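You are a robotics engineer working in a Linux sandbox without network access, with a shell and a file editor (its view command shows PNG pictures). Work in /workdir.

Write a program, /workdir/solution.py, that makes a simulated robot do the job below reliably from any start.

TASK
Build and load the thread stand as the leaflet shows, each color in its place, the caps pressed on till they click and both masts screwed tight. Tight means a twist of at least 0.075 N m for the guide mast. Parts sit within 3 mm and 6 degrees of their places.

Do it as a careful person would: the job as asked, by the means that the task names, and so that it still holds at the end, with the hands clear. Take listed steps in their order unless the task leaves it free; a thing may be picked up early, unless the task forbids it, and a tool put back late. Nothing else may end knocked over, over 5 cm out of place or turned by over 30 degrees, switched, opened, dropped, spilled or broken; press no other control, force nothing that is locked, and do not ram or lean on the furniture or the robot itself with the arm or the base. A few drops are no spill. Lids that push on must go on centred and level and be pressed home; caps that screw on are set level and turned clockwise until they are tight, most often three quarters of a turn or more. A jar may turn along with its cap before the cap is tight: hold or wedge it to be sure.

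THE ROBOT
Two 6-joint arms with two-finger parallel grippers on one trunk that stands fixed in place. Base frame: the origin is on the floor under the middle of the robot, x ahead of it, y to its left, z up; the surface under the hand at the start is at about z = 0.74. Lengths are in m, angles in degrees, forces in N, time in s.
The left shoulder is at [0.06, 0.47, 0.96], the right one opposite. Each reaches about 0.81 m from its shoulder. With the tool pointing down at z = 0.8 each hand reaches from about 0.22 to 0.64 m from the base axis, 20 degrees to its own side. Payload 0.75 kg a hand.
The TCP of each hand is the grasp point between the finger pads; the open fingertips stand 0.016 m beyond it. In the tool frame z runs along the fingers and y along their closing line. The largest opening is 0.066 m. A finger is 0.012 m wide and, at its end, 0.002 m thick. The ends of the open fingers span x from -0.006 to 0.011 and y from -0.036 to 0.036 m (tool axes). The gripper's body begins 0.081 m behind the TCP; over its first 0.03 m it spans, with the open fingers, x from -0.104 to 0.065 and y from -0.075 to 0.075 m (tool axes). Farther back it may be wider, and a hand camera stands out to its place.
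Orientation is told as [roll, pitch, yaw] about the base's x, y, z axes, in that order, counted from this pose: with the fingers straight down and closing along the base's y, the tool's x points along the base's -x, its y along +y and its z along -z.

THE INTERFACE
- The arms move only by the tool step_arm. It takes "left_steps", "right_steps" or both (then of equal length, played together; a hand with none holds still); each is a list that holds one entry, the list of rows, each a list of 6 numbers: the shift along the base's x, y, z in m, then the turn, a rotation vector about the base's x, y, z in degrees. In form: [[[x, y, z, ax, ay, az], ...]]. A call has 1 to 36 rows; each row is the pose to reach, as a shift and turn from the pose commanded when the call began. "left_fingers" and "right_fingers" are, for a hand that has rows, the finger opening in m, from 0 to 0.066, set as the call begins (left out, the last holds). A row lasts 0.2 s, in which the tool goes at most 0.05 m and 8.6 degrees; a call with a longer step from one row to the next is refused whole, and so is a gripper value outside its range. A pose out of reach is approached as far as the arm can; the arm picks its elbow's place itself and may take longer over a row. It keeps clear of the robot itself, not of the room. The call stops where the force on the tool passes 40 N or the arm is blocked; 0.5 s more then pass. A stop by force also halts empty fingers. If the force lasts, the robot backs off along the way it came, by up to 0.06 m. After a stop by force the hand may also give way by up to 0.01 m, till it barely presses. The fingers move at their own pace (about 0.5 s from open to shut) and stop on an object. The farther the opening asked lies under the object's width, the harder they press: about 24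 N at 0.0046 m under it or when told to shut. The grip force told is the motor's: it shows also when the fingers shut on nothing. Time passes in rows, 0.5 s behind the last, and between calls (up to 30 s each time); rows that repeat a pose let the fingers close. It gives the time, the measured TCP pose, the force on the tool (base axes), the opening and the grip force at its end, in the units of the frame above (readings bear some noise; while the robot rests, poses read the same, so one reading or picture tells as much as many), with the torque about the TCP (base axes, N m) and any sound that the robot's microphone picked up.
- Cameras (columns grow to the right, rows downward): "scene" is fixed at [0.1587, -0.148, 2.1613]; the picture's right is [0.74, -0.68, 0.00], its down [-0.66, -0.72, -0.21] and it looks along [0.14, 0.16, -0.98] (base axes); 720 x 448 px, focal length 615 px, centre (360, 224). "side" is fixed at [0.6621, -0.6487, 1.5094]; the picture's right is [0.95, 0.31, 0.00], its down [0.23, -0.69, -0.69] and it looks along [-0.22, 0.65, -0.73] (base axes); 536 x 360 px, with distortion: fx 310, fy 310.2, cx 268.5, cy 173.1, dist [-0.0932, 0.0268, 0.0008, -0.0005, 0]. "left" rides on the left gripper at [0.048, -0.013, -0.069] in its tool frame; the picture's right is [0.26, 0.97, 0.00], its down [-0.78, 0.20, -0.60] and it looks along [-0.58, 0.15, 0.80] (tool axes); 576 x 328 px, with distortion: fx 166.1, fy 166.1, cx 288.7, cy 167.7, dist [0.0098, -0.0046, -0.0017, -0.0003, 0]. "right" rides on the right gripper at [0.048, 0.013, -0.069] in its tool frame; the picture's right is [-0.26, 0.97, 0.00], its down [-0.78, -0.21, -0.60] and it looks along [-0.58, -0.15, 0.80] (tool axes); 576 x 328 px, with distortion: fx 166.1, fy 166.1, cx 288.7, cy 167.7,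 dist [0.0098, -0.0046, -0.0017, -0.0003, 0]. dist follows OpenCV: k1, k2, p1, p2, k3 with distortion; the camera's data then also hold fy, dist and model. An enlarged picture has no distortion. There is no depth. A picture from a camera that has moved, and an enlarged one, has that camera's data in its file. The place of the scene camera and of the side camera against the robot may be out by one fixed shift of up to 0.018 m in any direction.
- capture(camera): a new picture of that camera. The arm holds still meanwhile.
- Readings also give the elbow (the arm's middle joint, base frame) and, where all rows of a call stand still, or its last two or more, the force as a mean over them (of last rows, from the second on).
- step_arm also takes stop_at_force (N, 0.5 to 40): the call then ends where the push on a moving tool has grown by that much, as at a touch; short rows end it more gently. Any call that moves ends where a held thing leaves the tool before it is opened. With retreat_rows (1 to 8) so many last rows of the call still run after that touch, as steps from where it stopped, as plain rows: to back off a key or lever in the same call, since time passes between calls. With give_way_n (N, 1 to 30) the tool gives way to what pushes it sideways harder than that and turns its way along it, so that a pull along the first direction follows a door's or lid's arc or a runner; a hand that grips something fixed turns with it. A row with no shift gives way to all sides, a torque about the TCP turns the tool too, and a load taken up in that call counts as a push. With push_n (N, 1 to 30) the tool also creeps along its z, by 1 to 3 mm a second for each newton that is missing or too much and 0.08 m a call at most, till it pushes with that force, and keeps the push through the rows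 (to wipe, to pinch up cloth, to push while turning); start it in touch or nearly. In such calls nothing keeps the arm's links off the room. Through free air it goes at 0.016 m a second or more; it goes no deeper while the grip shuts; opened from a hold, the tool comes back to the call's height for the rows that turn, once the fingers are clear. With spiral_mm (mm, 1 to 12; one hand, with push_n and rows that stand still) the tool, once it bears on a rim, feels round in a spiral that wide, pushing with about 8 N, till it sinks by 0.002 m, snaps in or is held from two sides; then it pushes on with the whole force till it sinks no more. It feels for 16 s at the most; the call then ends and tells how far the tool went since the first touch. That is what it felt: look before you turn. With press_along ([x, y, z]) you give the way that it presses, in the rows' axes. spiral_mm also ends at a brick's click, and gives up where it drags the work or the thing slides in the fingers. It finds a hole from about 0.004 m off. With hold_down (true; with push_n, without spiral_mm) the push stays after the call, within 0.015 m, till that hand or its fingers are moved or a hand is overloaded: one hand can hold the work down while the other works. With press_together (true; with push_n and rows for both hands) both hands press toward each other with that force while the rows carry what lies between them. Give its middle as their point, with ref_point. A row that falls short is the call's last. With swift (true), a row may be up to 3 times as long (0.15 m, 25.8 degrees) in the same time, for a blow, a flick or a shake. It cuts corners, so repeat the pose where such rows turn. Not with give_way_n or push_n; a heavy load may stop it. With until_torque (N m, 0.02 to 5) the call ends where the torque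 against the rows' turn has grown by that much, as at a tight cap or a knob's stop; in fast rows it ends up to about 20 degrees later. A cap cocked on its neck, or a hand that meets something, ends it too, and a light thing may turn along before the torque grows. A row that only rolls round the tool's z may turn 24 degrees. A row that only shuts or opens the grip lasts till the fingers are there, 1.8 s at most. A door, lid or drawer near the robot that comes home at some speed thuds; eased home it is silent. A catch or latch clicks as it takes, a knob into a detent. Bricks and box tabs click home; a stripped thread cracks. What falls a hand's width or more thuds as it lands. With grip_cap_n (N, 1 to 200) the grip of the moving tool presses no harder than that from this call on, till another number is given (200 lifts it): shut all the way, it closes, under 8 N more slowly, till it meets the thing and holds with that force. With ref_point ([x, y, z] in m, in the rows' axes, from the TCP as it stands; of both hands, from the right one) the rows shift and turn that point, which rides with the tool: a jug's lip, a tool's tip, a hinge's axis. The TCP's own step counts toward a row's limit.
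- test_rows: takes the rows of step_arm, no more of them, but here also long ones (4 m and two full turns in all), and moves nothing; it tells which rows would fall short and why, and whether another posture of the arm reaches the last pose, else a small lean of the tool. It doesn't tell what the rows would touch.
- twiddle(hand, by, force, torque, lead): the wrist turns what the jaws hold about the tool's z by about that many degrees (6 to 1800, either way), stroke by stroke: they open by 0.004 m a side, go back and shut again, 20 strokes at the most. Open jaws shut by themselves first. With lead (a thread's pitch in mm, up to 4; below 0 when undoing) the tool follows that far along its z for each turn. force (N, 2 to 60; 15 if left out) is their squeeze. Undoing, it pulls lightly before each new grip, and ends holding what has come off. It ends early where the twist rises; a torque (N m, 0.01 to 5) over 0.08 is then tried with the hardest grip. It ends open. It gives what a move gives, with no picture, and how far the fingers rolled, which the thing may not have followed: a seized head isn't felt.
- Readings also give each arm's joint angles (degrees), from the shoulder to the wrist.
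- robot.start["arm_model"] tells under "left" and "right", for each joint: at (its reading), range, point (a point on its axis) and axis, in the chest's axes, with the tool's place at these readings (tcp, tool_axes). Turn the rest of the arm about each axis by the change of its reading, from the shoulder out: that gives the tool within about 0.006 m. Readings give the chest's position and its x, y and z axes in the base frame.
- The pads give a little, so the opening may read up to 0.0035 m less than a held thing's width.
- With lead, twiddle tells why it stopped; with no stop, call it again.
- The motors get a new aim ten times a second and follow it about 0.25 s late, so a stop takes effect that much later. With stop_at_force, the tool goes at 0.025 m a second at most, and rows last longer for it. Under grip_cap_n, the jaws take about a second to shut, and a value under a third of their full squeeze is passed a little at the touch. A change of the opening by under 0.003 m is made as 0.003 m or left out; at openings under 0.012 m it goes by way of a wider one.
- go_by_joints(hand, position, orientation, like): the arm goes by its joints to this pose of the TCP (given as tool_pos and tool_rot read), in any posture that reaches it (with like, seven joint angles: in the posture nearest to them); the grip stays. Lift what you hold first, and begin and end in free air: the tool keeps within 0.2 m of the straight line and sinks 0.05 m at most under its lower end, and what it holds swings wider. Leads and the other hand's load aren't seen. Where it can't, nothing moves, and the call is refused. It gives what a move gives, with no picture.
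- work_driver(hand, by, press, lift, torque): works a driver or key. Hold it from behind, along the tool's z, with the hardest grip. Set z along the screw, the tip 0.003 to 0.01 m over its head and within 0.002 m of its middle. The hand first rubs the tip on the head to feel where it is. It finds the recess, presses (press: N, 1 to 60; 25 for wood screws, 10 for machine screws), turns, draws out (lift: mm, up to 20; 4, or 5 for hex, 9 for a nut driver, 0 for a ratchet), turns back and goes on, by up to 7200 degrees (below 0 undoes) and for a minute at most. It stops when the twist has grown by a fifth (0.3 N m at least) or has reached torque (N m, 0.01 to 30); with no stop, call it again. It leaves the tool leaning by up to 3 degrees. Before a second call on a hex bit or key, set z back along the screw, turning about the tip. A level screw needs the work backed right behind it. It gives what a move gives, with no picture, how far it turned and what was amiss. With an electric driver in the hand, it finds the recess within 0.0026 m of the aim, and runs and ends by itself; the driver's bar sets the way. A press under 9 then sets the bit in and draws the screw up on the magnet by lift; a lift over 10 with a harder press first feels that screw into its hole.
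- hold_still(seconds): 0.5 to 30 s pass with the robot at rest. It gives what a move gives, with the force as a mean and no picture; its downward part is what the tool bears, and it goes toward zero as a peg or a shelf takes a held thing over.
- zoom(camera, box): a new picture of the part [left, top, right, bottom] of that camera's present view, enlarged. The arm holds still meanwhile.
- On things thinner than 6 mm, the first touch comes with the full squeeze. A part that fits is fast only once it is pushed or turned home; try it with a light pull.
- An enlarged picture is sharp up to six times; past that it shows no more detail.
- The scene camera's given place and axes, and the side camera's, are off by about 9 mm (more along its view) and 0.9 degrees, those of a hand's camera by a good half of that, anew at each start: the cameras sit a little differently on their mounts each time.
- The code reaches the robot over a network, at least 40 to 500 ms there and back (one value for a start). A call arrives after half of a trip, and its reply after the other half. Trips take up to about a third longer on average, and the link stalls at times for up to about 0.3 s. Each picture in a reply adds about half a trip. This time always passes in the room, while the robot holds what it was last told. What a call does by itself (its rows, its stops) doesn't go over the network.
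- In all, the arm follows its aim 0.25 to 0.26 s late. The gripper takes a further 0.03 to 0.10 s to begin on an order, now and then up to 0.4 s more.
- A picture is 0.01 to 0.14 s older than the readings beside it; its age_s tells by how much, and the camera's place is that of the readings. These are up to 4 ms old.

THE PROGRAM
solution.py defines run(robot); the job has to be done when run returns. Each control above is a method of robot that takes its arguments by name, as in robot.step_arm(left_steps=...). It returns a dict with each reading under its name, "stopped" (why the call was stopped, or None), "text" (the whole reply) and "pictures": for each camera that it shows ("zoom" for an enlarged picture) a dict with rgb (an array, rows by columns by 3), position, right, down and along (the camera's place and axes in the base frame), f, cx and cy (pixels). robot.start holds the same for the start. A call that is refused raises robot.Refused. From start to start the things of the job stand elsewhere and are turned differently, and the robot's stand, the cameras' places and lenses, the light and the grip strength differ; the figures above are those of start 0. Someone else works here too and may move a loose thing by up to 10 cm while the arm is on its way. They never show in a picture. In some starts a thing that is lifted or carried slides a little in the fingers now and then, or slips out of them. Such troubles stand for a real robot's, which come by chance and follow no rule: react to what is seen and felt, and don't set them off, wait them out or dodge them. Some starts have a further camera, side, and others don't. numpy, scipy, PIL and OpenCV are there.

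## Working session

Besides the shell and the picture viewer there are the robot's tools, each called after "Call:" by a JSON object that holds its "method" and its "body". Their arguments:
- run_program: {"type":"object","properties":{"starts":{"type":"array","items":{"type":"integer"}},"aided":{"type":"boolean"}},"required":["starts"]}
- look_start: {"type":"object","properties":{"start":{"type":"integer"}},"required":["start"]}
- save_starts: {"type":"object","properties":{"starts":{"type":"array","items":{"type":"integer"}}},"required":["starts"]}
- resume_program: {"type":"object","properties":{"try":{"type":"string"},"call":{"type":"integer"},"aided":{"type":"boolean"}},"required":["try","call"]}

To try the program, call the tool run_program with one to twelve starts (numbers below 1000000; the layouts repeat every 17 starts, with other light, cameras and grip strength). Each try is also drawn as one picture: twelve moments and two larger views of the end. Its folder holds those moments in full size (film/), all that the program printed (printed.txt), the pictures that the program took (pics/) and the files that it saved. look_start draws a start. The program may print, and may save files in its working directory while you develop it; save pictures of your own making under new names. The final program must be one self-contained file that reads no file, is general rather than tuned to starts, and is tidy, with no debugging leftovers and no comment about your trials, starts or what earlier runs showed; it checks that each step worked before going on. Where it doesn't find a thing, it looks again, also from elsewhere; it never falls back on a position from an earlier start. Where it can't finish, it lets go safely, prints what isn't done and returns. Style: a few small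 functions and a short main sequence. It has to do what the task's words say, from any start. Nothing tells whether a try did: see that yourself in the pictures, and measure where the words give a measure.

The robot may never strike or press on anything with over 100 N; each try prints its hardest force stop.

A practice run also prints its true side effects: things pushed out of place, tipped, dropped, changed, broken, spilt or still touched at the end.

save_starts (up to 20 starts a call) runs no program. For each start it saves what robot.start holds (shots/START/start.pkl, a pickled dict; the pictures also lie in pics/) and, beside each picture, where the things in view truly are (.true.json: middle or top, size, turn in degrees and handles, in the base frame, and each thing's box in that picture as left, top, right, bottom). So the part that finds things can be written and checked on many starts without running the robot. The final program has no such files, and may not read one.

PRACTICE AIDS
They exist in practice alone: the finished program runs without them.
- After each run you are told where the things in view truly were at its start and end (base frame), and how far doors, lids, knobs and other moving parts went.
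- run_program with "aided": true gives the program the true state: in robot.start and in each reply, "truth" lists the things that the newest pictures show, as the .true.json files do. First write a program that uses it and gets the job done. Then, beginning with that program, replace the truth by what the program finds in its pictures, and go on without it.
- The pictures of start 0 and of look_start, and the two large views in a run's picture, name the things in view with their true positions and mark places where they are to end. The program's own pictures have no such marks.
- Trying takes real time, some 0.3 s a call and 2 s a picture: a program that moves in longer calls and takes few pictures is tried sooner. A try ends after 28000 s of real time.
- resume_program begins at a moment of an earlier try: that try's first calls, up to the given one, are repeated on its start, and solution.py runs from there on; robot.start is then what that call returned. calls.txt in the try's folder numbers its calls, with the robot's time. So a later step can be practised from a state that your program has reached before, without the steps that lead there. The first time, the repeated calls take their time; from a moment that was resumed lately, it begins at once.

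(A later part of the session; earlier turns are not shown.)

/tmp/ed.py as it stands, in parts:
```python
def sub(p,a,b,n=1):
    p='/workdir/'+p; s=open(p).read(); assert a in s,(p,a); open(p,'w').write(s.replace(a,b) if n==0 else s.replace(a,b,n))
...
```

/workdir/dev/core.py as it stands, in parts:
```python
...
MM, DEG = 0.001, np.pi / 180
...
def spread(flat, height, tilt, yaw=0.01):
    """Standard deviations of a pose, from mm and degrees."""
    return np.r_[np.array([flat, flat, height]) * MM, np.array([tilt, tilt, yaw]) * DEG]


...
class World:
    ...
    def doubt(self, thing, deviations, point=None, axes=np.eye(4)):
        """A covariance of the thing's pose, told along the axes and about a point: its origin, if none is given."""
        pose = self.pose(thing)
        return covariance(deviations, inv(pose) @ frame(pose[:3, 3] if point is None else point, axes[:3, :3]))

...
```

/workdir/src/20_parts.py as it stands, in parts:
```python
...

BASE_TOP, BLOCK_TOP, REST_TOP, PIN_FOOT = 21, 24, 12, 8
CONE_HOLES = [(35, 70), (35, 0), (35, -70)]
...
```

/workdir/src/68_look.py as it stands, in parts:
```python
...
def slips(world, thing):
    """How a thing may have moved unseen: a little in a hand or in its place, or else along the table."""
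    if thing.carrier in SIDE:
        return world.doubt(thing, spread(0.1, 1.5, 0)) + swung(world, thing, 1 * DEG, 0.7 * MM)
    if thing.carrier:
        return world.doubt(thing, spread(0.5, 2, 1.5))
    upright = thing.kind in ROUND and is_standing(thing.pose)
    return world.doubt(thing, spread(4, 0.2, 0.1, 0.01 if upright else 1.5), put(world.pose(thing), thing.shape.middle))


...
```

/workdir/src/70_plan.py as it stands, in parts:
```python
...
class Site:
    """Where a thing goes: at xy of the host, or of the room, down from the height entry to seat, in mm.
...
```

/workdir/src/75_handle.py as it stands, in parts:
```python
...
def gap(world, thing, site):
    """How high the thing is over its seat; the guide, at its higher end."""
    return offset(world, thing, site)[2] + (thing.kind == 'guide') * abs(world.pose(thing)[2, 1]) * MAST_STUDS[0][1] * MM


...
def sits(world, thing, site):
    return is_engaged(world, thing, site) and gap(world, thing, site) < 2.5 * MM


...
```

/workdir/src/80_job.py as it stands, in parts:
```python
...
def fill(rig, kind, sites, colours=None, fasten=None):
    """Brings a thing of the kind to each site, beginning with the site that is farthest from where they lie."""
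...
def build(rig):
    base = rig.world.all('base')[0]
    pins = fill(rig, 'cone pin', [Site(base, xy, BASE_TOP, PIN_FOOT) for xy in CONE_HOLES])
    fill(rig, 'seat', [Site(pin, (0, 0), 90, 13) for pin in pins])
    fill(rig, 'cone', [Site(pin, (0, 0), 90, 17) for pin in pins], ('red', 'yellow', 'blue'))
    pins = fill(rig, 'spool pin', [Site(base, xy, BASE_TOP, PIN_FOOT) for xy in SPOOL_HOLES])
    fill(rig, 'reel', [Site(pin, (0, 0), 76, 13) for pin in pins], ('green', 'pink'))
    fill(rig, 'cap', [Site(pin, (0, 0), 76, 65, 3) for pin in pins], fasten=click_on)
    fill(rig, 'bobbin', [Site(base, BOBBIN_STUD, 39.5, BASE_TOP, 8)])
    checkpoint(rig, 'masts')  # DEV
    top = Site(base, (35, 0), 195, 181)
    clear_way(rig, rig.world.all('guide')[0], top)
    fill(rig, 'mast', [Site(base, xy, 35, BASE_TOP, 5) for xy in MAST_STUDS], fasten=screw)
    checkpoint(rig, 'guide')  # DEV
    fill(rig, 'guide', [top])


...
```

```bash
cd /workdir; cat src/50_world.py src/60_robot.py
```

```text
# ---------------------------------------------------------------- the estimate of arms, cameras and things

def spread(flat, height, tilt, yaw=0.01):
    """Standard deviations of a pose, from mm and degrees."""
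    return np.r_[np.array([flat, flat, height]) * MM, np.array([tilt, tilt, yaw]) * DEG]


def covariance(deviations, axes):
    """That of a pose whose deviations are told in the frame axes."""
    R = axes[:3, :3]
    A = np.block([[R, np.cross(axes[:3, 3], R.T).T], [0 * R, R]]) * deviations
    return A @ A.T


class Thing:
    """Its pose is kept in the frame of its carrier: a hand's name, another thing, or None for the room."""

    def __init__(self, kind, pose, at, carrier):
        self.kind, self.shape, self.pose, self.at, self.carrier = kind, SHAPES[kind], pose, at, carrier
        self.colour, self.done = None, False
        self.home, self.fitting = None, 0   # the pose and carrier that it was taken from, and its hold's cost at the goal
        self.failures = []                  # tool poses at which something went wrong with it

    def __str__(self):
        return f'{self.colour} {self.kind}' if self.colour else self.kind


class World:
    """An extended Kalman filter."""

    def __init__(self, scene_pose):
        self.x, self.P = np.zeros(0), np.zeros((0, 0))
        self.arm = {hand: self.extend(ARM_SPREAD) for hand in SIDE}
        self.scene, self.scene_pose = self.extend(spread(12, 16, 0.9, 0.9)), scene_pose
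        self.q, self.width, self.mount, self.things = {}, {}, {}, []
        self.table = self.backdrop = None   # points of the table, and how it looked, as first seen from above

    def extend(self, deviations):
        at = np.arange(len(deviations)) + len(self.x)
        self.x, self.P = np.pad(self.x, (0, len(at))), np.pad(self.P, (0, len(at)))
        self.P[at, at] = deviations ** 2
        return at

    def add(self, kind, pose=np.eye(4), carrier=None):
        self.things.append(Thing(kind, pose, self.extend(np.zeros(6)), carrier))
        return self.things[-1]

    def all(self, kind):
        return [t for t in self.things if t.kind == kind]

    def table_points(self):
        return put(self.camera('scene'), self.table)

    def tool(self, hand, x=None):
        return forward(hand, self.q[hand], (self.x if x is None else x)[self.arm[hand]])

    def camera(self, name, x=None):
        x = self.x if x is None else x
        if name == 'scene':
            return self.scene_pose @ twist(x[self.scene])
        return self.tool(name, x) @ self.mount[name] @ twist(x[self.arm[name]][SEAT])

    def own(self, thing, x=None):
        return thing.pose @ twist((self.x if x is None else x)[thing.at])

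    def pose(self, item, x=None):
        if isinstance(item, Thing):
            return self.pose(item.carrier, x) @ self.own(item, x)
        return self.tool(item, x) if item else np.eye(4)

    def columns(self, *items):
        """The entries of the state that these things and cameras depend on."""
        return set().union(*[{*i.at, *self.columns(i.carrier)} if isinstance(i, Thing) else self.arm.get(i, self.scene)
                             for i in items if i])

    def joints(self, hand, T, near=np.zeros(6)):
        return backward(hand, T, self.x[self.arm[hand]], near)

    def moved(self, hand, q):
        """Takes new joint readings; the passing joint errors fade as the arm moves."""
        keep = np.exp(-abs(q - self.q.get(hand, q)).max() / (25 * DEG))
        at = self.arm[hand][DRIFT]
        self.x[at] *= keep
        self.P[at] *= keep
        self.P[:, at] *= keep
        self.P[at, at] += (1 - keep ** 2) * DRIFT_SPREAD ** 2
        self.q[hand] = q

    def doubt(self, thing, deviations, point=None, axes=np.eye(4)):
        """A covariance of the thing's pose, told along the axes and about a point: its origin, if none is given."""
        pose = self.pose(thing)
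        return covariance(deviations, inv(pose) @ frame(pose[:3, 3] if point is None else point, axes[:3, :3]))

    def loosen(self, thing, doubt):
        self.P[np.ix_(thing.at, thing.at)] += doubt

    def reset(self, thing, pose, carrier=None):
        """Forgets where the thing was and takes this pose for certain."""
        thing.pose, thing.carrier = pose, carrier
        self.x[thing.at] = self.P[thing.at] = self.P[:, thing.at] = 0

    def lose(self, thing):
        """Sinks a thing whose place isn't known under the floor, where it is in nobody's way."""
        self.reset(thing, raised(self.pose(thing), -9))

    def is_lost(self, thing):
        return self.pose(thing)[2, 3] < 0

    def lost(self, kind):
        return [t for t in self.all(kind) if not t.carrier and self.is_lost(t)]

    def hand_over(self, thing, carrier, move=np.eye(4)):
        """Gives the thing to a carrier, where it is or after a move in its own frame."""
        pose_of = lambda x: inv(self.pose(carrier, x)) @ self.pose(thing, x) @ move
        pose, F = pose_of(self.x), np.eye(len(self.x))
        F[thing.at] = jacobian(lambda x: untwist(inv(pose) @ pose_of(x)), self.x, self.columns(thing, carrier))[1]
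        self.P = F @ self.P @ F.T
        thing.pose, thing.carrier, self.x[thing.at] = pose, carrier, 0

    def update(self, measure, columns, H, h):
        """Takes a measurement of measure(x) in information form: matrix H and vector h."""
        x = self.x
        for _ in range(2):
            value, G = jacobian(measure, x, columns)
            K = self.P @ G.T @ np.linalg.inv(np.eye(len(H)) + H @ G @ self.P @ G.T)
            x = self.x + K @ (h - H @ (value + G @ (self.x - x)))
        P = self.P - K @ H @ G @ self.P
        self.x, self.P = x, (P + P.T) / 2

    def insist(self, measure, items, deviations):
        """Takes the knowledge that measure(x) is about zero."""
        self.update(measure, self.columns(*items), np.diag(np.asarray(deviations) ** -2.0), np.zeros(len(deviations)))

    def hand_shape(self, hand):
        return hand_shape(round(self.width[hand], 3))

    def hiders(self, camera, *sought):
        """All that may stand between the camera and what is sought."""
        back = inv(self.camera(camera))
        found = [(t.shape, back @ self.pose(t), 0.5 * MM) for t in self.things if t not in sought]
        for hand in SIDE:
            shape = finger_shape(round(self.width[hand] + 4 * MM, 3)) if hand == camera else self.hand_shape(hand)
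            found.append((shape, back @ self.tool(hand), 1.5 * MM))
        return found

    def expect(self, camera, item, shape, move=np.eye(4)):
        """The item's pose in the camera's frame, its deviation as the state changes, and the covariance of that.

        Last comes the covariance that no fit gets under.
        """
        C = inv(self.camera(camera)) @ self.pose(item) @ move
        deviation = lambda x: untwist(inv(self.camera(camera, x) @ C) @ self.pose(item, x) @ move)
        G = jacobian(deviation, self.x, self.columns(camera, item))[1]
        ray = put(inv(C), [0, 0, 0]) - shape.middle
        floor = np.diag(spread(0.08, 0.08, 0.1, 0.1) ** 2)
        floor[:3, :3] += np.outer(ray, ray) * 0.003 ** 2
        return C, deviation, G @ self.P @ G.T + floor, floor

    def observe(self, view, shape, item, hiders, least, doubt=0, near=None):
        """Fits the shape of a thing or hand in the view and takes the fit in, if at least this share of it fits.

        The search covers the covariance near, or else the estimate's own and a doubt whether the thing has moved.
        """
        C, deviation, S, floor = self.expect(view.camera, item, shape)
        search = S + doubt if near is None else near + floor
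        x, H, share, _ = fit(view, shape, C, search, hiders)
        pull, soften = np.linalg.solve(search, x), np.linalg.inv(np.eye(6) + H @ floor)
        H, h = soften @ H, soften @ (H @ x + pull)
        moved = evidence(S + doubt, H, h) - evidence(S, H, h)
        trace('see', view, shape, C, x, hiders, share, np.sqrt(x @ pull), item, moved)  # DEV
        if share < least or x @ pull > 36:
            return False
        if moved > 4:
            self.loosen(item, doubt)
        self.update(deviation, self.columns(view.camera, item), H, h)
        return True

    def see(self, view, thing, least, doubt=0, near=None):
        return self.observe(view, thing.shape, thing, self.hiders(view.camera, thing), least, doubt, near)

    def rethink(self, view, thing, moves, doubt, margin):
        """Moves the thing by one of the moves, in its own frame, if it then fits better by this margin."""
        hiders, C = self.hiders(view.camera, thing), inv(self.camera(view.camera)) @ self.pose(thing)
        moves = [np.eye(4)] + sorted(moves, key=lambda move: -glance(view, thing.shape, C @ move, hiders))[:5]
        fits = [fit(view, thing.shape, C @ move, self.expect(view.camera, thing, thing.shape, move)[2] + doubt, hiders)
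                for move in moves]
        best = max(range(len(fits)), key=lambda i: fits[i].merit)
        trace('rethink', thing, moves[best], fits[0], fits[best])  # DEV
        if fits[best].share > 0.4 and fits[best].merit > margin * fits[0].merit:
            self.hand_over(thing, thing.carrier, moves[best])
            self.loosen(thing, doubt)

    def is_hidden(self, view, thing):
        C = inv(self.camera(view.camera)) @ self.pose(thing)
        shown, whole = [len(view.outline(thing.shape, C, hiders)[0]) for hiders in (self.hiders(view.camera, thing), ())]
        return shown < max(25, whole / 2)


def evidence(S, H, h):
    """The log of how well the covariance S accounts for a measurement in information form."""
    return (h @ np.linalg.solve(np.linalg.inv(S) + H, h) - np.linalg.slogdet(np.eye(6) + H @ S)[1]) / 2


@lru_cache(None)
def finger_shape(width):
    return Shape(*fingers(width))


@lru_cache(None)
def hand_shape(width):
    return Shape(*PALM, *fingers(width))


# ---------------------------------------------------------------- driving the robot

PLAY = np.array([0.17, 1.1, 0.4, 0.2, 0.25, 0.2]) * DEG   # friction holds a joint this far either side of its rest
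STIFFNESS = np.array([43, 265, 227, 10, 60, 10])          # N m per radian
SAG = np.array([0, -1.2, -0.35, 0, -0.1, 0]) * DEG        # the mean of command minus reading


class Rig:
    """The robot together with the estimate of its world."""

    def __init__(self, robot):
        self.robot, start = robot, robot.start
        self.lens = {name: start['pictures'][name] for name in ('scene', 'left', 'right')}
        self.world = World(camera_pose(self.lens['scene']))
        self.slack, self.sounds = {hand: np.zeros(6) for hand in SIDE}, ''
        self.take(start)
        for hand in SIDE:
            self.world.mount[hand] = inv(forward(hand, self.world.q[hand])) @ camera_pose(self.lens[hand])

    def take(self, reply):
        """Takes in the readings of a reply."""
        self.reading = reply
        self.sounds += str(reply.get('heard', ''))
        for hand, side in SIDE.items():
            R = Rotation.from_euler('xyz', reply[hand + '_tool_rot'], degrees=True).as_matrix() @ DOWN
            coarse = np.delete(reply[hand + '_joint angles'], 2) * DEG * [-side, 1, 1, -side, 1, -side]
            self.world.moved(hand, polish(hand, frame(reply[hand + '_tool_pos'], R), coarse))
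            self.world.width[hand] = reply[hand + '_width']
        return reply

    def call(self, tool, **arguments):
        try:
            return self.take(getattr(self.robot, tool)(**arguments))
        except self.robot.Refused as refusal:
            raise Failed(f'{tool} was refused: {refusal}')

    def drive(self, hand, path, width=None, pace=1.0, touching=False, **options):
        """Moves through joint readings, with the commands led by what friction will hold back."""
        world, commands = self.world, []
        at, slack = world.q[hand], self.slack[hand]
        before = at + SAG + slack
        for q in path:
            lead = np.where(abs(q - at) > 0.01 * DEG, np.sign(q - at) * PLAY, np.clip(slack, -PLAY, PLAY))
            first, last = at + SAG + slack, q + SAG + lead
            if abs(lead - slack).max() > 0.3 * DEG and abs(q - at).max() < 6 * DEG:
                commands += list(np.linspace(first, at + SAG + lead, 1 + row_count(hand, first, at + SAG + lead, 1))[1:])
                first = commands[-1]
            commands += list(np.linspace(first, last, 1 + row_count(hand, first, last, pace))[1:])
            at, slack = q, lead
        commands.append(commands[-1])
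        if width is not None:
            options[hand + '_fingers'] = float(width)
        for i in range(0, len(commands), 36):
            rows = [row(forward(hand, before), forward(hand, c)) for c in commands[i:i + 36]]
            reply = self.call('step_arm', **{hand + '_steps': [rows]}, **options)
            before = commands[i:i + 36][-1]
            lag = before - SAG - world.q[hand]
            trace('drive', hand, lag, at - world.q[hand], reply)  # DEV
            short = 'leant' in reply['text'] or ('out of reach' in reply['text'] and abs(lag).max() > 4 * DEG)
            if reply['stopped'] or short:
                self.slack[hand] = -SAG
                raise Failed(f"the {hand} arm was held up ({reply['stopped'] or 'it fell short'})")
        self.slack[hand] = lag if touching else slack + 0.4 * (lag - slack)
        return reply

    def swing(self, hand, q):
        """Takes the wrist through lying straight: by the joints, which is safer, or else in rows."""
        side, T = SIDE[hand], forward(hand, q + SAG)
        try:
            reply = self.call('go_by_joints', hand=hand, position=T[:3, 3].tolist(),
                              orientation=Rotation.from_matrix(T[:3, :3] @ DOWN).as_euler('xyz', degrees=True).tolist(),
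                              like=np.insert(q / DEG * [-side, 1, 1, -side, 1, -side], 2, 0).tolist())
        except Failed:
            trace('refused', fmt(self.world.q[hand] / DEG), fmt(q / DEG))  # DEV
            reply = self.drive(hand, [q])
        self.slack[hand] = q - self.world.q[hand]
        trace('swung', hand, fmt(self.slack[hand] / DEG))  # DEV
        if reply['stopped']:
            raise Failed(f'the {hand} wrist could not be turned over')

    def fingers(self, hand, width):
        """Sets the opening and gives the one that is reached."""
        if self.call('step_arm', **{hand + '_steps': [[[0.0] * 6] * 3], hand + '_fingers': float(width)})['stopped']:
            raise Failed(f'the {hand} fingers were stopped')
        return self.world.width[hand]

    def picture(self, camera, points=None, margin=0.0):
        """An enlarged picture around points of the world, or the whole view."""
        lens, world = self.lens[camera], self.world
        size = np.array(lens['rgb'].shape[1::-1])
        middle, half = size / 2, size / 2
        if points is not None:
            seen = put(inv(world.camera(camera)), points)
            depth = np.maximum(seen[:, 2:], 0.02)
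            uv = np.array([lens['cx'], lens['cy']]) + lens['f'] * seen[:, :2] / depth
            low = np.clip((uv - lens['f'] * margin / depth).min(0), 0, size)
            high = np.clip((uv + lens['f'] * margin / depth).max(0), 0, size)
            half = size / 2 * np.clip(((high - low) / size).max(), 1 / 6, 1)
            middle = np.clip((low + high) / 2, half, size - half)
        corners = [int(round(v)) for v in np.r_[middle - half, middle + half]]
        return view_of(camera, self.robot.zoom(camera=camera, box=corners)['pictures']['zoom'])


def polish(hand, T, q):
    """The joints near q that give the pose T as read, which is finer than the angles as read."""
    scale = np.r_[[1 / (0.05 * MM)] * 3, [1 / (0.03 * DEG)] * 3]
    for _ in range(2):
        off, J = jacobian(lambda q: scale * untwist(inv(T) @ forward(hand, q)), q)
        q = q - np.linalg.solve(J.T @ J + np.eye(6) / DEG ** 2, J.T @ off)
    return q


def row(origin, T):
    turned = Rotation.from_matrix(T[:3, :3] @ origin[:3, :3].T).as_rotvec(degrees=True)
    return [float(v) for v in np.r_[T[:3, 3] - origin[:3, 3], turned]]


def row_count(hand, a, b, pace):
    poses = [forward(hand, q) for q in np.linspace(a, b, 7)]
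    steps = np.array([untwist(inv(p) @ n) for p, n in zip(poses, poses[1:])]) * 6
    most = max(norm(steps[:, :3], axis=1).max() / 0.045, norm(steps[:, 3:], axis=1).max() / (8 * DEG),
               abs(b - a).max() / (14 * DEG))
    return int(most / pace) + 1
```

```bash
cd /workdir; cp -r src /tmp/src_bak6; cat > /tmp/e1.py <<'EOF'
exec(open('/tmp/ed.py').read())
sub('src/20_parts.py', "BASE_TOP, BLOCK_TOP, REST_TOP, PIN_FOOT = 21, 24, 12, 8", "BASE_TOP, BLOCK_TOP, REST_TOP, PIN_FOOT = 21, 24, 12, 7.3")
sub('src/80_job.py', "fill(rig, 'seat', [Site(pin, (0, 0), 90, 13) for pin in pins])", "fill(rig, 'seat', [Site(pin, (0, 0), 90, BASE_TOP - PIN_FOOT) for pin in pins])")
sub('src/80_job.py', "Site(pin, (0, 0), 90, 17) for pin", "Site(pin, (0, 0), 90, 17.5) for pin")
sub('src/80_job.py', "Site(pin, (0, 0), 76, 13) for pin", "Site(pin, (0, 0), 76, BASE_TOP - PIN_FOOT) for pin")
sub('src/75_handle.py', "gap(world, thing, site) < 2.5 * MM", "gap(world, thing, site) < 3 * MM")
sub('src/68_look.py', "return world.doubt(thing, spread(0.5, 2, 1.5))", "return world.doubt(thing, spread(0.5, 0.3 if thing.done else 2, 1.5))")
EOF
python /tmp/e1.py; cat src/65_motion.py src/66_survey.py; cat dev/build.py
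```

```text
# ---------------------------------------------------------------- moving without touching anything

PLATFORM = Shape(box(-400, 185, -620, 620, 760, 855),
                 *[Lathe([(120, 850), (85, 950), (85, 1050)], at=(60, 470 * side, 0)) for side in SIDE.values()])
HOVER = 45 * MM


def parked(hand):
    return np.array([-90 * SIDE[hand], -35, 130, 0, 85, 0]) * DEG


def obstacles(world, skip=None, others=()):
    """Shape, middle and inverse pose of all that stands about, and of other shapes in their poses."""
    found = [(t.shape, world.pose(t)) for t in world.things if t.carrier not in SIDE and t is not skip]
    return [(shape, put(pose, shape.middle), inv(pose)) for shape, pose in [*found, *others, (PLATFORM, np.eye(4))]]


def arm_points(world, hand, q, body):
    """Points of the forearm and of the body that the tool carries."""
    elbow, wrist, tool = links(hand, q, world.x[world.arm[hand]])
    axis = np.linspace(wrist, (wrist + elbow) / 2, 8)
    return np.vstack([put(tool, body), *(axis + 0.035 * way for way in np.r_[np.eye(3), -np.eye(3)])])


def clearance(points, things):
    """How far the points stay from the table and the things, up to 4 cm."""
    least, low, high = min(0.04, points[:, 2].min() - TABLE + 2 * MM), points.min(0), points.max(0)
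    for shape, middle, back in things:
        if least > 0 and norm(middle - np.clip(middle, low, high)) < shape.radius + least:
            local = put(back, points)
            near = (abs(local - shape.middle) < shape.half + least).all(1)
            if near.any():
                least = min(least, shape.distance(local[near]).min())
    return least


def line(world, hand, q, T, step=10 * MM):
    """Joint readings along the straight way from the readings q to the tool pose T."""
    start = forward(hand, q, world.x[world.arm[hand]])
    way, path = untwist(inv(start) @ T), [q]
    count = int(max(norm(way[:3]) / step, norm(way[3:]) / (3 * DEG))) + 1
    for i in range(count):
        path.append(world.joints(hand, start @ twist(way * (i + 1) / count), path[-1]))
    return path[1:]


def glide(rig, hand, T, **options):
    """Goes straight to the tool pose, or as far over it as keeps arm and hand off the table."""
    world, q = rig.world, rig.world.q[hand]
    lowest = arm_points(world, hand, world.joints(hand, T, q), world.hand_shape(hand).points)[:, 2].min()
    return rig.drive(hand, line(world, hand, q, raised(T, max(0, TABLE + 0.5 * MM - lowest))), **options)


def rise(rig, hand, height, **options):
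    return glide(rig, hand, raised(rig.world.tool(hand), height), **options)


def lifted(world, hand, q, top):
    """Joint readings on a way up to the height top: straight as far as the joints allow, else by the shoulder alone."""
    path, tool = [q], lambda q: forward(hand, q, world.x[world.arm[hand]])
    for step in np.diff([*np.arange(tool(q)[2, 3], top - 1 * MM, 0.02), top]):
        last = path[-1]
        q = world.joints(hand, raised(tool(last), step), last)
        straight = joint_room(q) > min(0, joint_room(last)) and abs(q - last).max() < 10 * DEG
        path.append(q if straight else last - [0, step / 0.6, 0, 0, 0, 0])
    return path


def corners_between(a, b):
    """The corners of a way from the joint readings a to b on which the wrist, if it has to turn over, does so alone."""
    if a[4] * b[4] >= 0:
        return [a, b]
    straight, bend = a + (b - a) * a[4] / (a[4] - b[4]), np.eye(6)[4] * np.sign(a[4]) * 11 * DEG
    return [a, straight + bend, straight - bend, b]


def travel(rig, hand, goal, width=None):
    """Goes to the joint readings goal, over the top of whatever stands in the way."""
    world, routes = rig.world, []
    things, ends = obstacles(world), (world.q[hand], goal)
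    body = np.vstack([world.hand_shape(hand).points] +
                     [put(world.own(t), t.shape.points) for t in world.things if t.carrier == hand])
    for top in np.arange(min(forward(hand, q, world.x[world.arm[hand]])[2, 3] for q in ends), 1.25, 0.03):
        out, back = [lifted(world, hand, q, top) for q in ends]
        corners = corners_between(out[-1], back[-1])
        across = np.vstack([np.linspace(a, b, 2 + int(abs(b - a).max() / (3 * DEG))) for a, b in zip(corners, corners[1:])])
        routes.append((min(clearance(arm_points(world, hand, q, body), things) for q in across), out, corners, back))
        if routes[-1][0] > 0.03:
            break
    least, out, corners, back = max(routes, key=lambda route: route[0])
    if least < 0.01:
        raise Failed(f'there is no free way for the {hand} hand')
    if len(corners) > 2:
        rig.drive(hand, out + corners[1:2])
        rig.swing(hand, corners[2])
        out = []
    rig.drive(hand, out + back[::-1], width)


def park(rig, hand):
    if abs(rig.world.q[hand] - parked(hand)).max() > 10 * DEG:
        travel(rig, hand, parked(hand))


def reach(rig, hand, T, height, width=None):
    """Brings the hand to a height over the tool pose T, with the other one out of the way."""
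    park(rig, OTHER[hand])
    travel(rig, hand, lifted(rig.world, hand, rig.world.joints(hand, T), T[2, 3] + height)[-1], width)

# ---------------------------------------------------------------- finding things from above

CELL, CELLS, CORNER = 2 * MM, (380, 720), np.array([0.2, -0.72])
# For each kind, in the order in which they are sought: how many lie on the table, how their colour stands out,
# and the least score that counts as finding one.
Sought = namedtuple('Sought', 'count cue least')
SOUGHT = {'base': Sought(1, 'large', 0.92), 'leaflet': Sought(1, 'large', 0.9), 'guide': Sought(1, 'pale', 1.05),
          'block': Sought(1, None, 0.8), 'cap': Sought(2, 'orange', 1.0), 'cone': Sought(3, 'odd', 0.92),
          'seat': Sought(3, 'pale', 0.95), 'reel': Sought(2, 'pale', 0.95), 'mast': Sought(2, 'pale', 0.88),
          'bobbin': Sought(1, 'pale', 1.0), 'cone pin': Sought(0, 'new', 0.85), 'spool pin': Sought(0, 'new', 0.85)}
# A place that a search turns up: its score, the merit of the outline there, its middle in the camera's frame, and
# what is needed to fit it once more.
Finding = namedtuple('Finding', 'score merit middle pose near view')


def mosaic(rig, camera):
    """A camera's whole view at three times its resolution."""
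    lens = rig.lens[camera]
    whole = {key: 3 * lens[key] for key in ('f', 'cx', 'cy')}
    height, width = lens['rgb'].shape[:2]
    rgb = np.zeros((3 * height, 3 * width, 3), np.uint8)
    for i, j in np.ndindex(3, 3):
        corners = [max(i * width // 3 - 2, 0), max(j * height // 3 - 2, 0),
                   min((i + 1) * width // 3 + 2, width), min((j + 1) * height // 3 + 2, height)]
        tile = rig.robot.zoom(camera=camera, box=corners)['pictures']['zoom']
        k = whole['f'] / tile['f']
        M = np.c_[k * np.eye(2), [whole[c] - 0.5 - k * (tile[c] - 0.5) for c in ('cx', 'cy')]]
        cv2.warpAffine(tile['rgb'], M, rgb.shape[1::-1], rgb, borderMode=cv2.BORDER_TRANSPARENT)
    return view_of(camera, {**whole, 'rgb': rgb})


def resting(kind, known=None):
    """The poses in which a thing may rest on the table, with its middle over the origin.

    One that was known in a pose before may have fallen since, or else has about kept its way.
    """
    shape, floor = SHAPES[kind], TABLE + (kind == 'guide') * REST_TOP * MM / (1 if known is None else 2)
    span, step = {'leaflet': 40, 'guide': 90}.get(kind, 180) * DEG, 4 * MM / shape.radius
    yaws = np.arange(-span, span, step)
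    if kind in ROUND:
        lying = min((about(1, a * DEG) for a in np.arange(90, 135, 0.5)),
                    key=lambda R: R[2] @ shape.middle - (shape.points @ R[2]).min())
        ways = [np.eye(3)] * (kind != 'mast' or known is not None)
        ways += [about(2, yaw) @ lying for yaw in yaws if kind == 'mast' or known is not None]
    elif known is None or kind == 'guide':
        ways = [about(2, yaw) for yaw in yaws]
    else:
        ways = [about(2, yaw_of(known) + yaw) for yaw in yaws if abs(yaw) < 50 * DEG]
    return [frame([*-(R @ shape.middle)[:2], floor - (shape.points @ R[2]).min()], R) for R in ways]


class Scan:
    """Slides the shapes of things over the table, as one view shows it."""

    def __init__(self, view, world):
        self.world = world
        self.view = View(view.camera, cv2.pyrDown(view.rgb), view.f / 2, view.centre / 2)
        hue = np.uint8(np.clip(self.view.hue() * 200 + 128, 1, 255))
        middle = self.sample(hue, TABLE)[75:250, 110:610]
        wood = np.median(middle[middle.all(2)] if middle.any() else np.vstack(hue), 0)
        around = np.dstack([cv2.medianBlur(h, 61) for h in cv2.split(hue)])
        change = hue - np.float32(around)
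        colours = {'large': norm(hue - wood, axis=2), 'odd': norm(change, axis=2), 'orange': change[..., 0]}
        earlier = world.backdrop if view.camera == 'scene' else None
        colours['new'] = colours['odd'] if earlier is None else 2 * norm(self.view.lab - earlier, axis=2) - 8
        self.cues = {name: np.uint8(np.clip(2 * strength, 0, 64)) for name, strength in colours.items()}
        self.cues['pale'] = cv2.subtract(self.cues['odd'], self.cues['orange'])
        self.cues.update({'not ' + name: 64 - self.cues[name] for name in ('large', 'odd', 'new')})
        tensor, axes = edge_tensor(self.view.lab, 1), self.back()[:2, :2]
        for way, a in enumerate(np.arange(12) * np.pi / 12):
            self.cues[way] = np.uint8(np.minimum(across(tensor, np.float32(unit(axes @ [-np.sin(a), np.cos(a)]))), 8) * 8)
        self.free = np.ones(hue.shape[:2], np.uint8)

    def back(self):
        return inv(self.world.camera(self.view.camera))

    def sample(self, image, height):
        """The image as it falls on the grid at this height."""
        K = np.c_[np.eye(3, 2) * self.view.f, np.r_[self.view.centre, 1]]
        H = K @ self.back()[:3] @ np.c_[[0, CELL, 0, 0], [CELL, 0, 0, 0], np.r_[CORNER, height, 1]]
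        before = np.add.outer(np.arange(CELLS[0]) * H[2, 1], np.arange(CELLS[1]) * H[2, 0]) + H[2, 2] > 0
        return (cv2.warpPerspective(image, H, CELLS[::-1], flags=cv2.INTER_NEAREST | cv2.WARP_INVERSE_MAP).T * before.T).T

    def cover(self, shape, pose):
        """Leaves out what a known thing accounts for."""
        for points in shape.surfaces:
            seen = put(self.back() @ pose, points)
            if (seen[:, 2] > 0.01).any():
                hull = cv2.convexHull(self.view.pixels(seen[seen[:, 2] > 0.01]).astype(np.int32))
                cv2.fillConvexPoly(self.free, hull, 0)
                cv2.polylines(self.free, [hull], True, 0, 2)

    def is_free(self, shape, pose):
        uv = self.view.pixels(put(self.back() @ pose, shape.points))
        u, v = uv[self.view.shows(uv)].astype(int).T
        return len(u) > 0 and self.free[v, u].mean() > 0.6

    def table(self):
        """Points of the table's top, well within its edges."""
        wood = cv2.morphologyEx(np.uint8(self.sample(self.cues['not large'], TABLE) > 26), cv2.MORPH_OPEN, np.ones((9, 9)))
        _, labels, stats, _ = cv2.connectedComponentsWithStats(wood)
        hull = cv2.convexHull(cv2.findNonZero(np.uint8(labels == 1 + stats[1:, 4].argmax())))
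        inner = cv2.erode(cv2.fillConvexPoly(0 * wood, hull, 1), np.ones((41, 41)), borderValue=0)
        return np.insert(CORNER + np.argwhere(inner[::20, ::20]) * 20 * CELL, 2, TABLE, 1)

    def candidates(self, kind, rests, count):
        """Merit and pose of the best few places for a thing that lies in one of the poses rests."""
        free = self.free * (SOUGHT[kind].cue != 'new' or cv2.dilate(self.cues['new'], np.ones((3, 3))) > 16)

        @lru_cache(80)
        def layer(cue, height):
            return np.uint16(self.sample(self.cues[cue] * ('not' in str(cue) or free), height))

        (nx, ny), best, which = CELLS, np.zeros(CELLS, np.uint16), np.zeros(CELLS, int)
        for i, rest in enumerate(rests):
            merit, tests = np.zeros_like(best), probes(kind, rest)
            for (x, y, z), cue in tests:
                dx, dy = round(x / CELL), round(y / CELL)
                merit[max(-dx, 0):nx - max(dx, 0), max(-dy, 0):ny - max(dy, 0)] += \
                    layer(cue, round(z / 0.008) * 0.008)[max(dx, 0):nx + min(dx, 0), max(dy, 0):ny + min(dy, 0)]
            np.putmask(which, merit > best, i)
            np.maximum(best, merit, best)
        peaks = np.argwhere((best == cv2.dilate(best, np.ones((13, 13)))) & (best > 0))
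        peaks = peaks[np.argsort(best[tuple(peaks.T)])[::-1][:count]]
        return [(best[i, j] / len(tests) / 64, frame([*CORNER + np.array([i, j]) * CELL, 0]) @ rests[which[i, j]])
                for i, j in peaks]


def probes(kind, rest):
    """Points of a thing in this pose, each with what shows there from above: an edge's way, the thing or the ground."""
    shape, cue = SHAPES[kind], SOUGHT[kind].cue
    some = lambda rows, count: np.random.default_rng(0).choice(rows[rows[:, 2] < TABLE + 0.1], count)
    points, tangents = shape.edges(put(inv(rest), 9 * UP), 3 * MM)
    points, tangents = put(rest, points), tangents @ rest[:3, :3].T
    ways = np.round(np.arctan2(tangents[:, 1], tangents[:, 0]) / np.pi * 12) % 12
    tests = [(p[:3], p[3]) for p in some(np.c_[points, ways], 70)]
    if cue:
        tests += [(p, cue) for p in some(put(rest, shape.points * ([0.6, 0.6, 1] if kind in ROUND else 1)), 40)]
    if kind in ('mast', 'leaflet', 'cone pin', 'spool pin'):
        beside = np.vstack([points + 5 * MM * np.cross(tangents, side * UP) for side in (1, -1)])
        beside = beside[shape.distance(put(inv(rest), beside)) > 4 * MM]
        tests += [(p, 'not ' + cue.replace('pale', 'odd')) for p in some(beside, 30)]
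    return tests


def on_top(world, camera, shape, pose):
    """The pose, lifted along the line of sight if that meets the base or the block before the table."""
    foot = np.r_[put(pose, shape.middle)[:2], TABLE]
    way = world.camera(camera)[:3, 3] - foot
    for below, top in zip(world.all('base') + world.all('block'), (BASE_TOP, BLOCK_TOP)):
        lift = way * (top * MM / way[2])
        if not world.is_lost(below) and (abs(put(inv(world.pose(below)), foot + lift)[:2]) < below.shape.half[:2]).all():
            return frame(lift) @ pose
    return pose


def findings(world, scan, view, kind, rests, count):
    """The best few places for a thing of this kind, each in the pose that fits best there, the surest first."""
    shape, found = SHAPES[kind], []
    for standing in (True, False):
        for merit, pose in scan.candidates(kind, [rest for rest in rests if is_standing(rest) == standing], count):
            pose = on_top(world, view.camera, shape, pose)
            near = covariance(spread(3, 20 if kind == 'base' else 3, 1, 1.5), inv(pose) @ frame(put(pose, shape.middle)))
            part = view.around(put(scan.back() @ pose, shape.points))
            best = fit(part, shape, scan.back() @ pose, near, world.hiders(view.camera))
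            middle = put(scan.back() @ pose @ twist(best.x), shape.middle)
            found.append(Finding(merit + best.share / 2, best.merit, middle, pose, near, part))
    level = world.camera(view.camera)[:2, :3]
    rivals = lambda f, g: norm(level @ (f.middle - g.middle)) < 15 * MM and is_standing(f.pose) != is_standing(g.pose)
    found = [f for f in found if all(g.merit < f.merit for g in found if rivals(f, g))]
    trace('scan', kind, '|' + ','.join('%.0f%s' % (100 * f.score, '' if is_standing(f.pose) or kind == 'mast' else 'L') for f in found))  # DEV
    return sorted(found, key=lambda f: -f.score)


def claim(world, scan, kind, finding):
    """Puts the nearest lost thing of the kind at the finding, unless a known thing accounts for that."""
    shape, first = SHAPES[kind], world.table is None
    shift = put(inv(scan.back()), finding.middle) - put(finding.pose, shape.middle)
    pose = frame(shift * [1, 1, 0]) @ finding.pose
    if world.lost(kind) and scan.is_free(shape, pose):
        thing = min(world.lost(kind), key=lambda t: norm((t.pose - pose)[:2, 3]))
        height, tilt = (8, 6) if kind in ROUND and not first else (5, 2) if kind in SHINY else (0.2, 0.1)
        world.reset(thing, pose)
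        world.loosen(thing, world.doubt(thing, spread(100, height, tilt, 20)))
        world.see(finding.view, thing, 0, near=finding.near)
        scan.cover(shape, world.pose(thing))


def sweep(world, view):
    """Seeks the lost things in the view, the plainest first."""
    scan, first = Scan(view, world), world.table is None
    for hand in SIDE:
        scan.cover(world.hand_shape(hand), world.tool(hand))
    for thing in world.things:
        if not world.is_lost(thing) and thing.kind not in ('base', 'block', 'rests'):
            scan.cover(thing.shape, world.pose(thing))
    for margin, (kind, sought) in product((0.24, 0.12, 0), SOUGHT.items()):
        lost = world.lost(kind)
        if lost:
            rests = resting(kind, None if first else lost[0].pose)
            for finding in findings(world, scan, view, kind, rests, 2 * len(lost) + 3):
                if finding.score > sought.least + margin:
                    claim(world, scan, kind, finding)
    if first:
        world.table, world.backdrop = put(scan.back(), scan.table()), scan.view.lab
import sys, glob, re
"build.py [test.py | final]: joins src/*.py into solution.py (and dev/core.py for offline use)"
src = ''.join(open(f).read() for f in sorted(glob.glob('/workdir/src/*.py')))
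arg = sys.argv[1] if len(sys.argv) > 1 else None
tr = open('/workdir/dev/trace.py').read()
open('/workdir/dev/core.py', 'w').write(src + tr)
if arg == 'final':
    out = ''.join(l for l in src.splitlines(True) if not l.rstrip().endswith('# DEV')).rstrip() + '\n'
    out = re.sub(r'\n{4,}', '\n\n\n', out)
elif arg == 'core':
    sys.exit()
else:
    out = src + tr + (open(arg).read() if arg else '') + '\nrun = spied(run)\n'
compile(out, 'solution.py', 'exec')
open('/workdir/solution.py', 'w').write(out)
print(len(out.splitlines()), 'lines')
```

```bash
cd /workdir; python dev/build.py
```

```text
1998 lines
```

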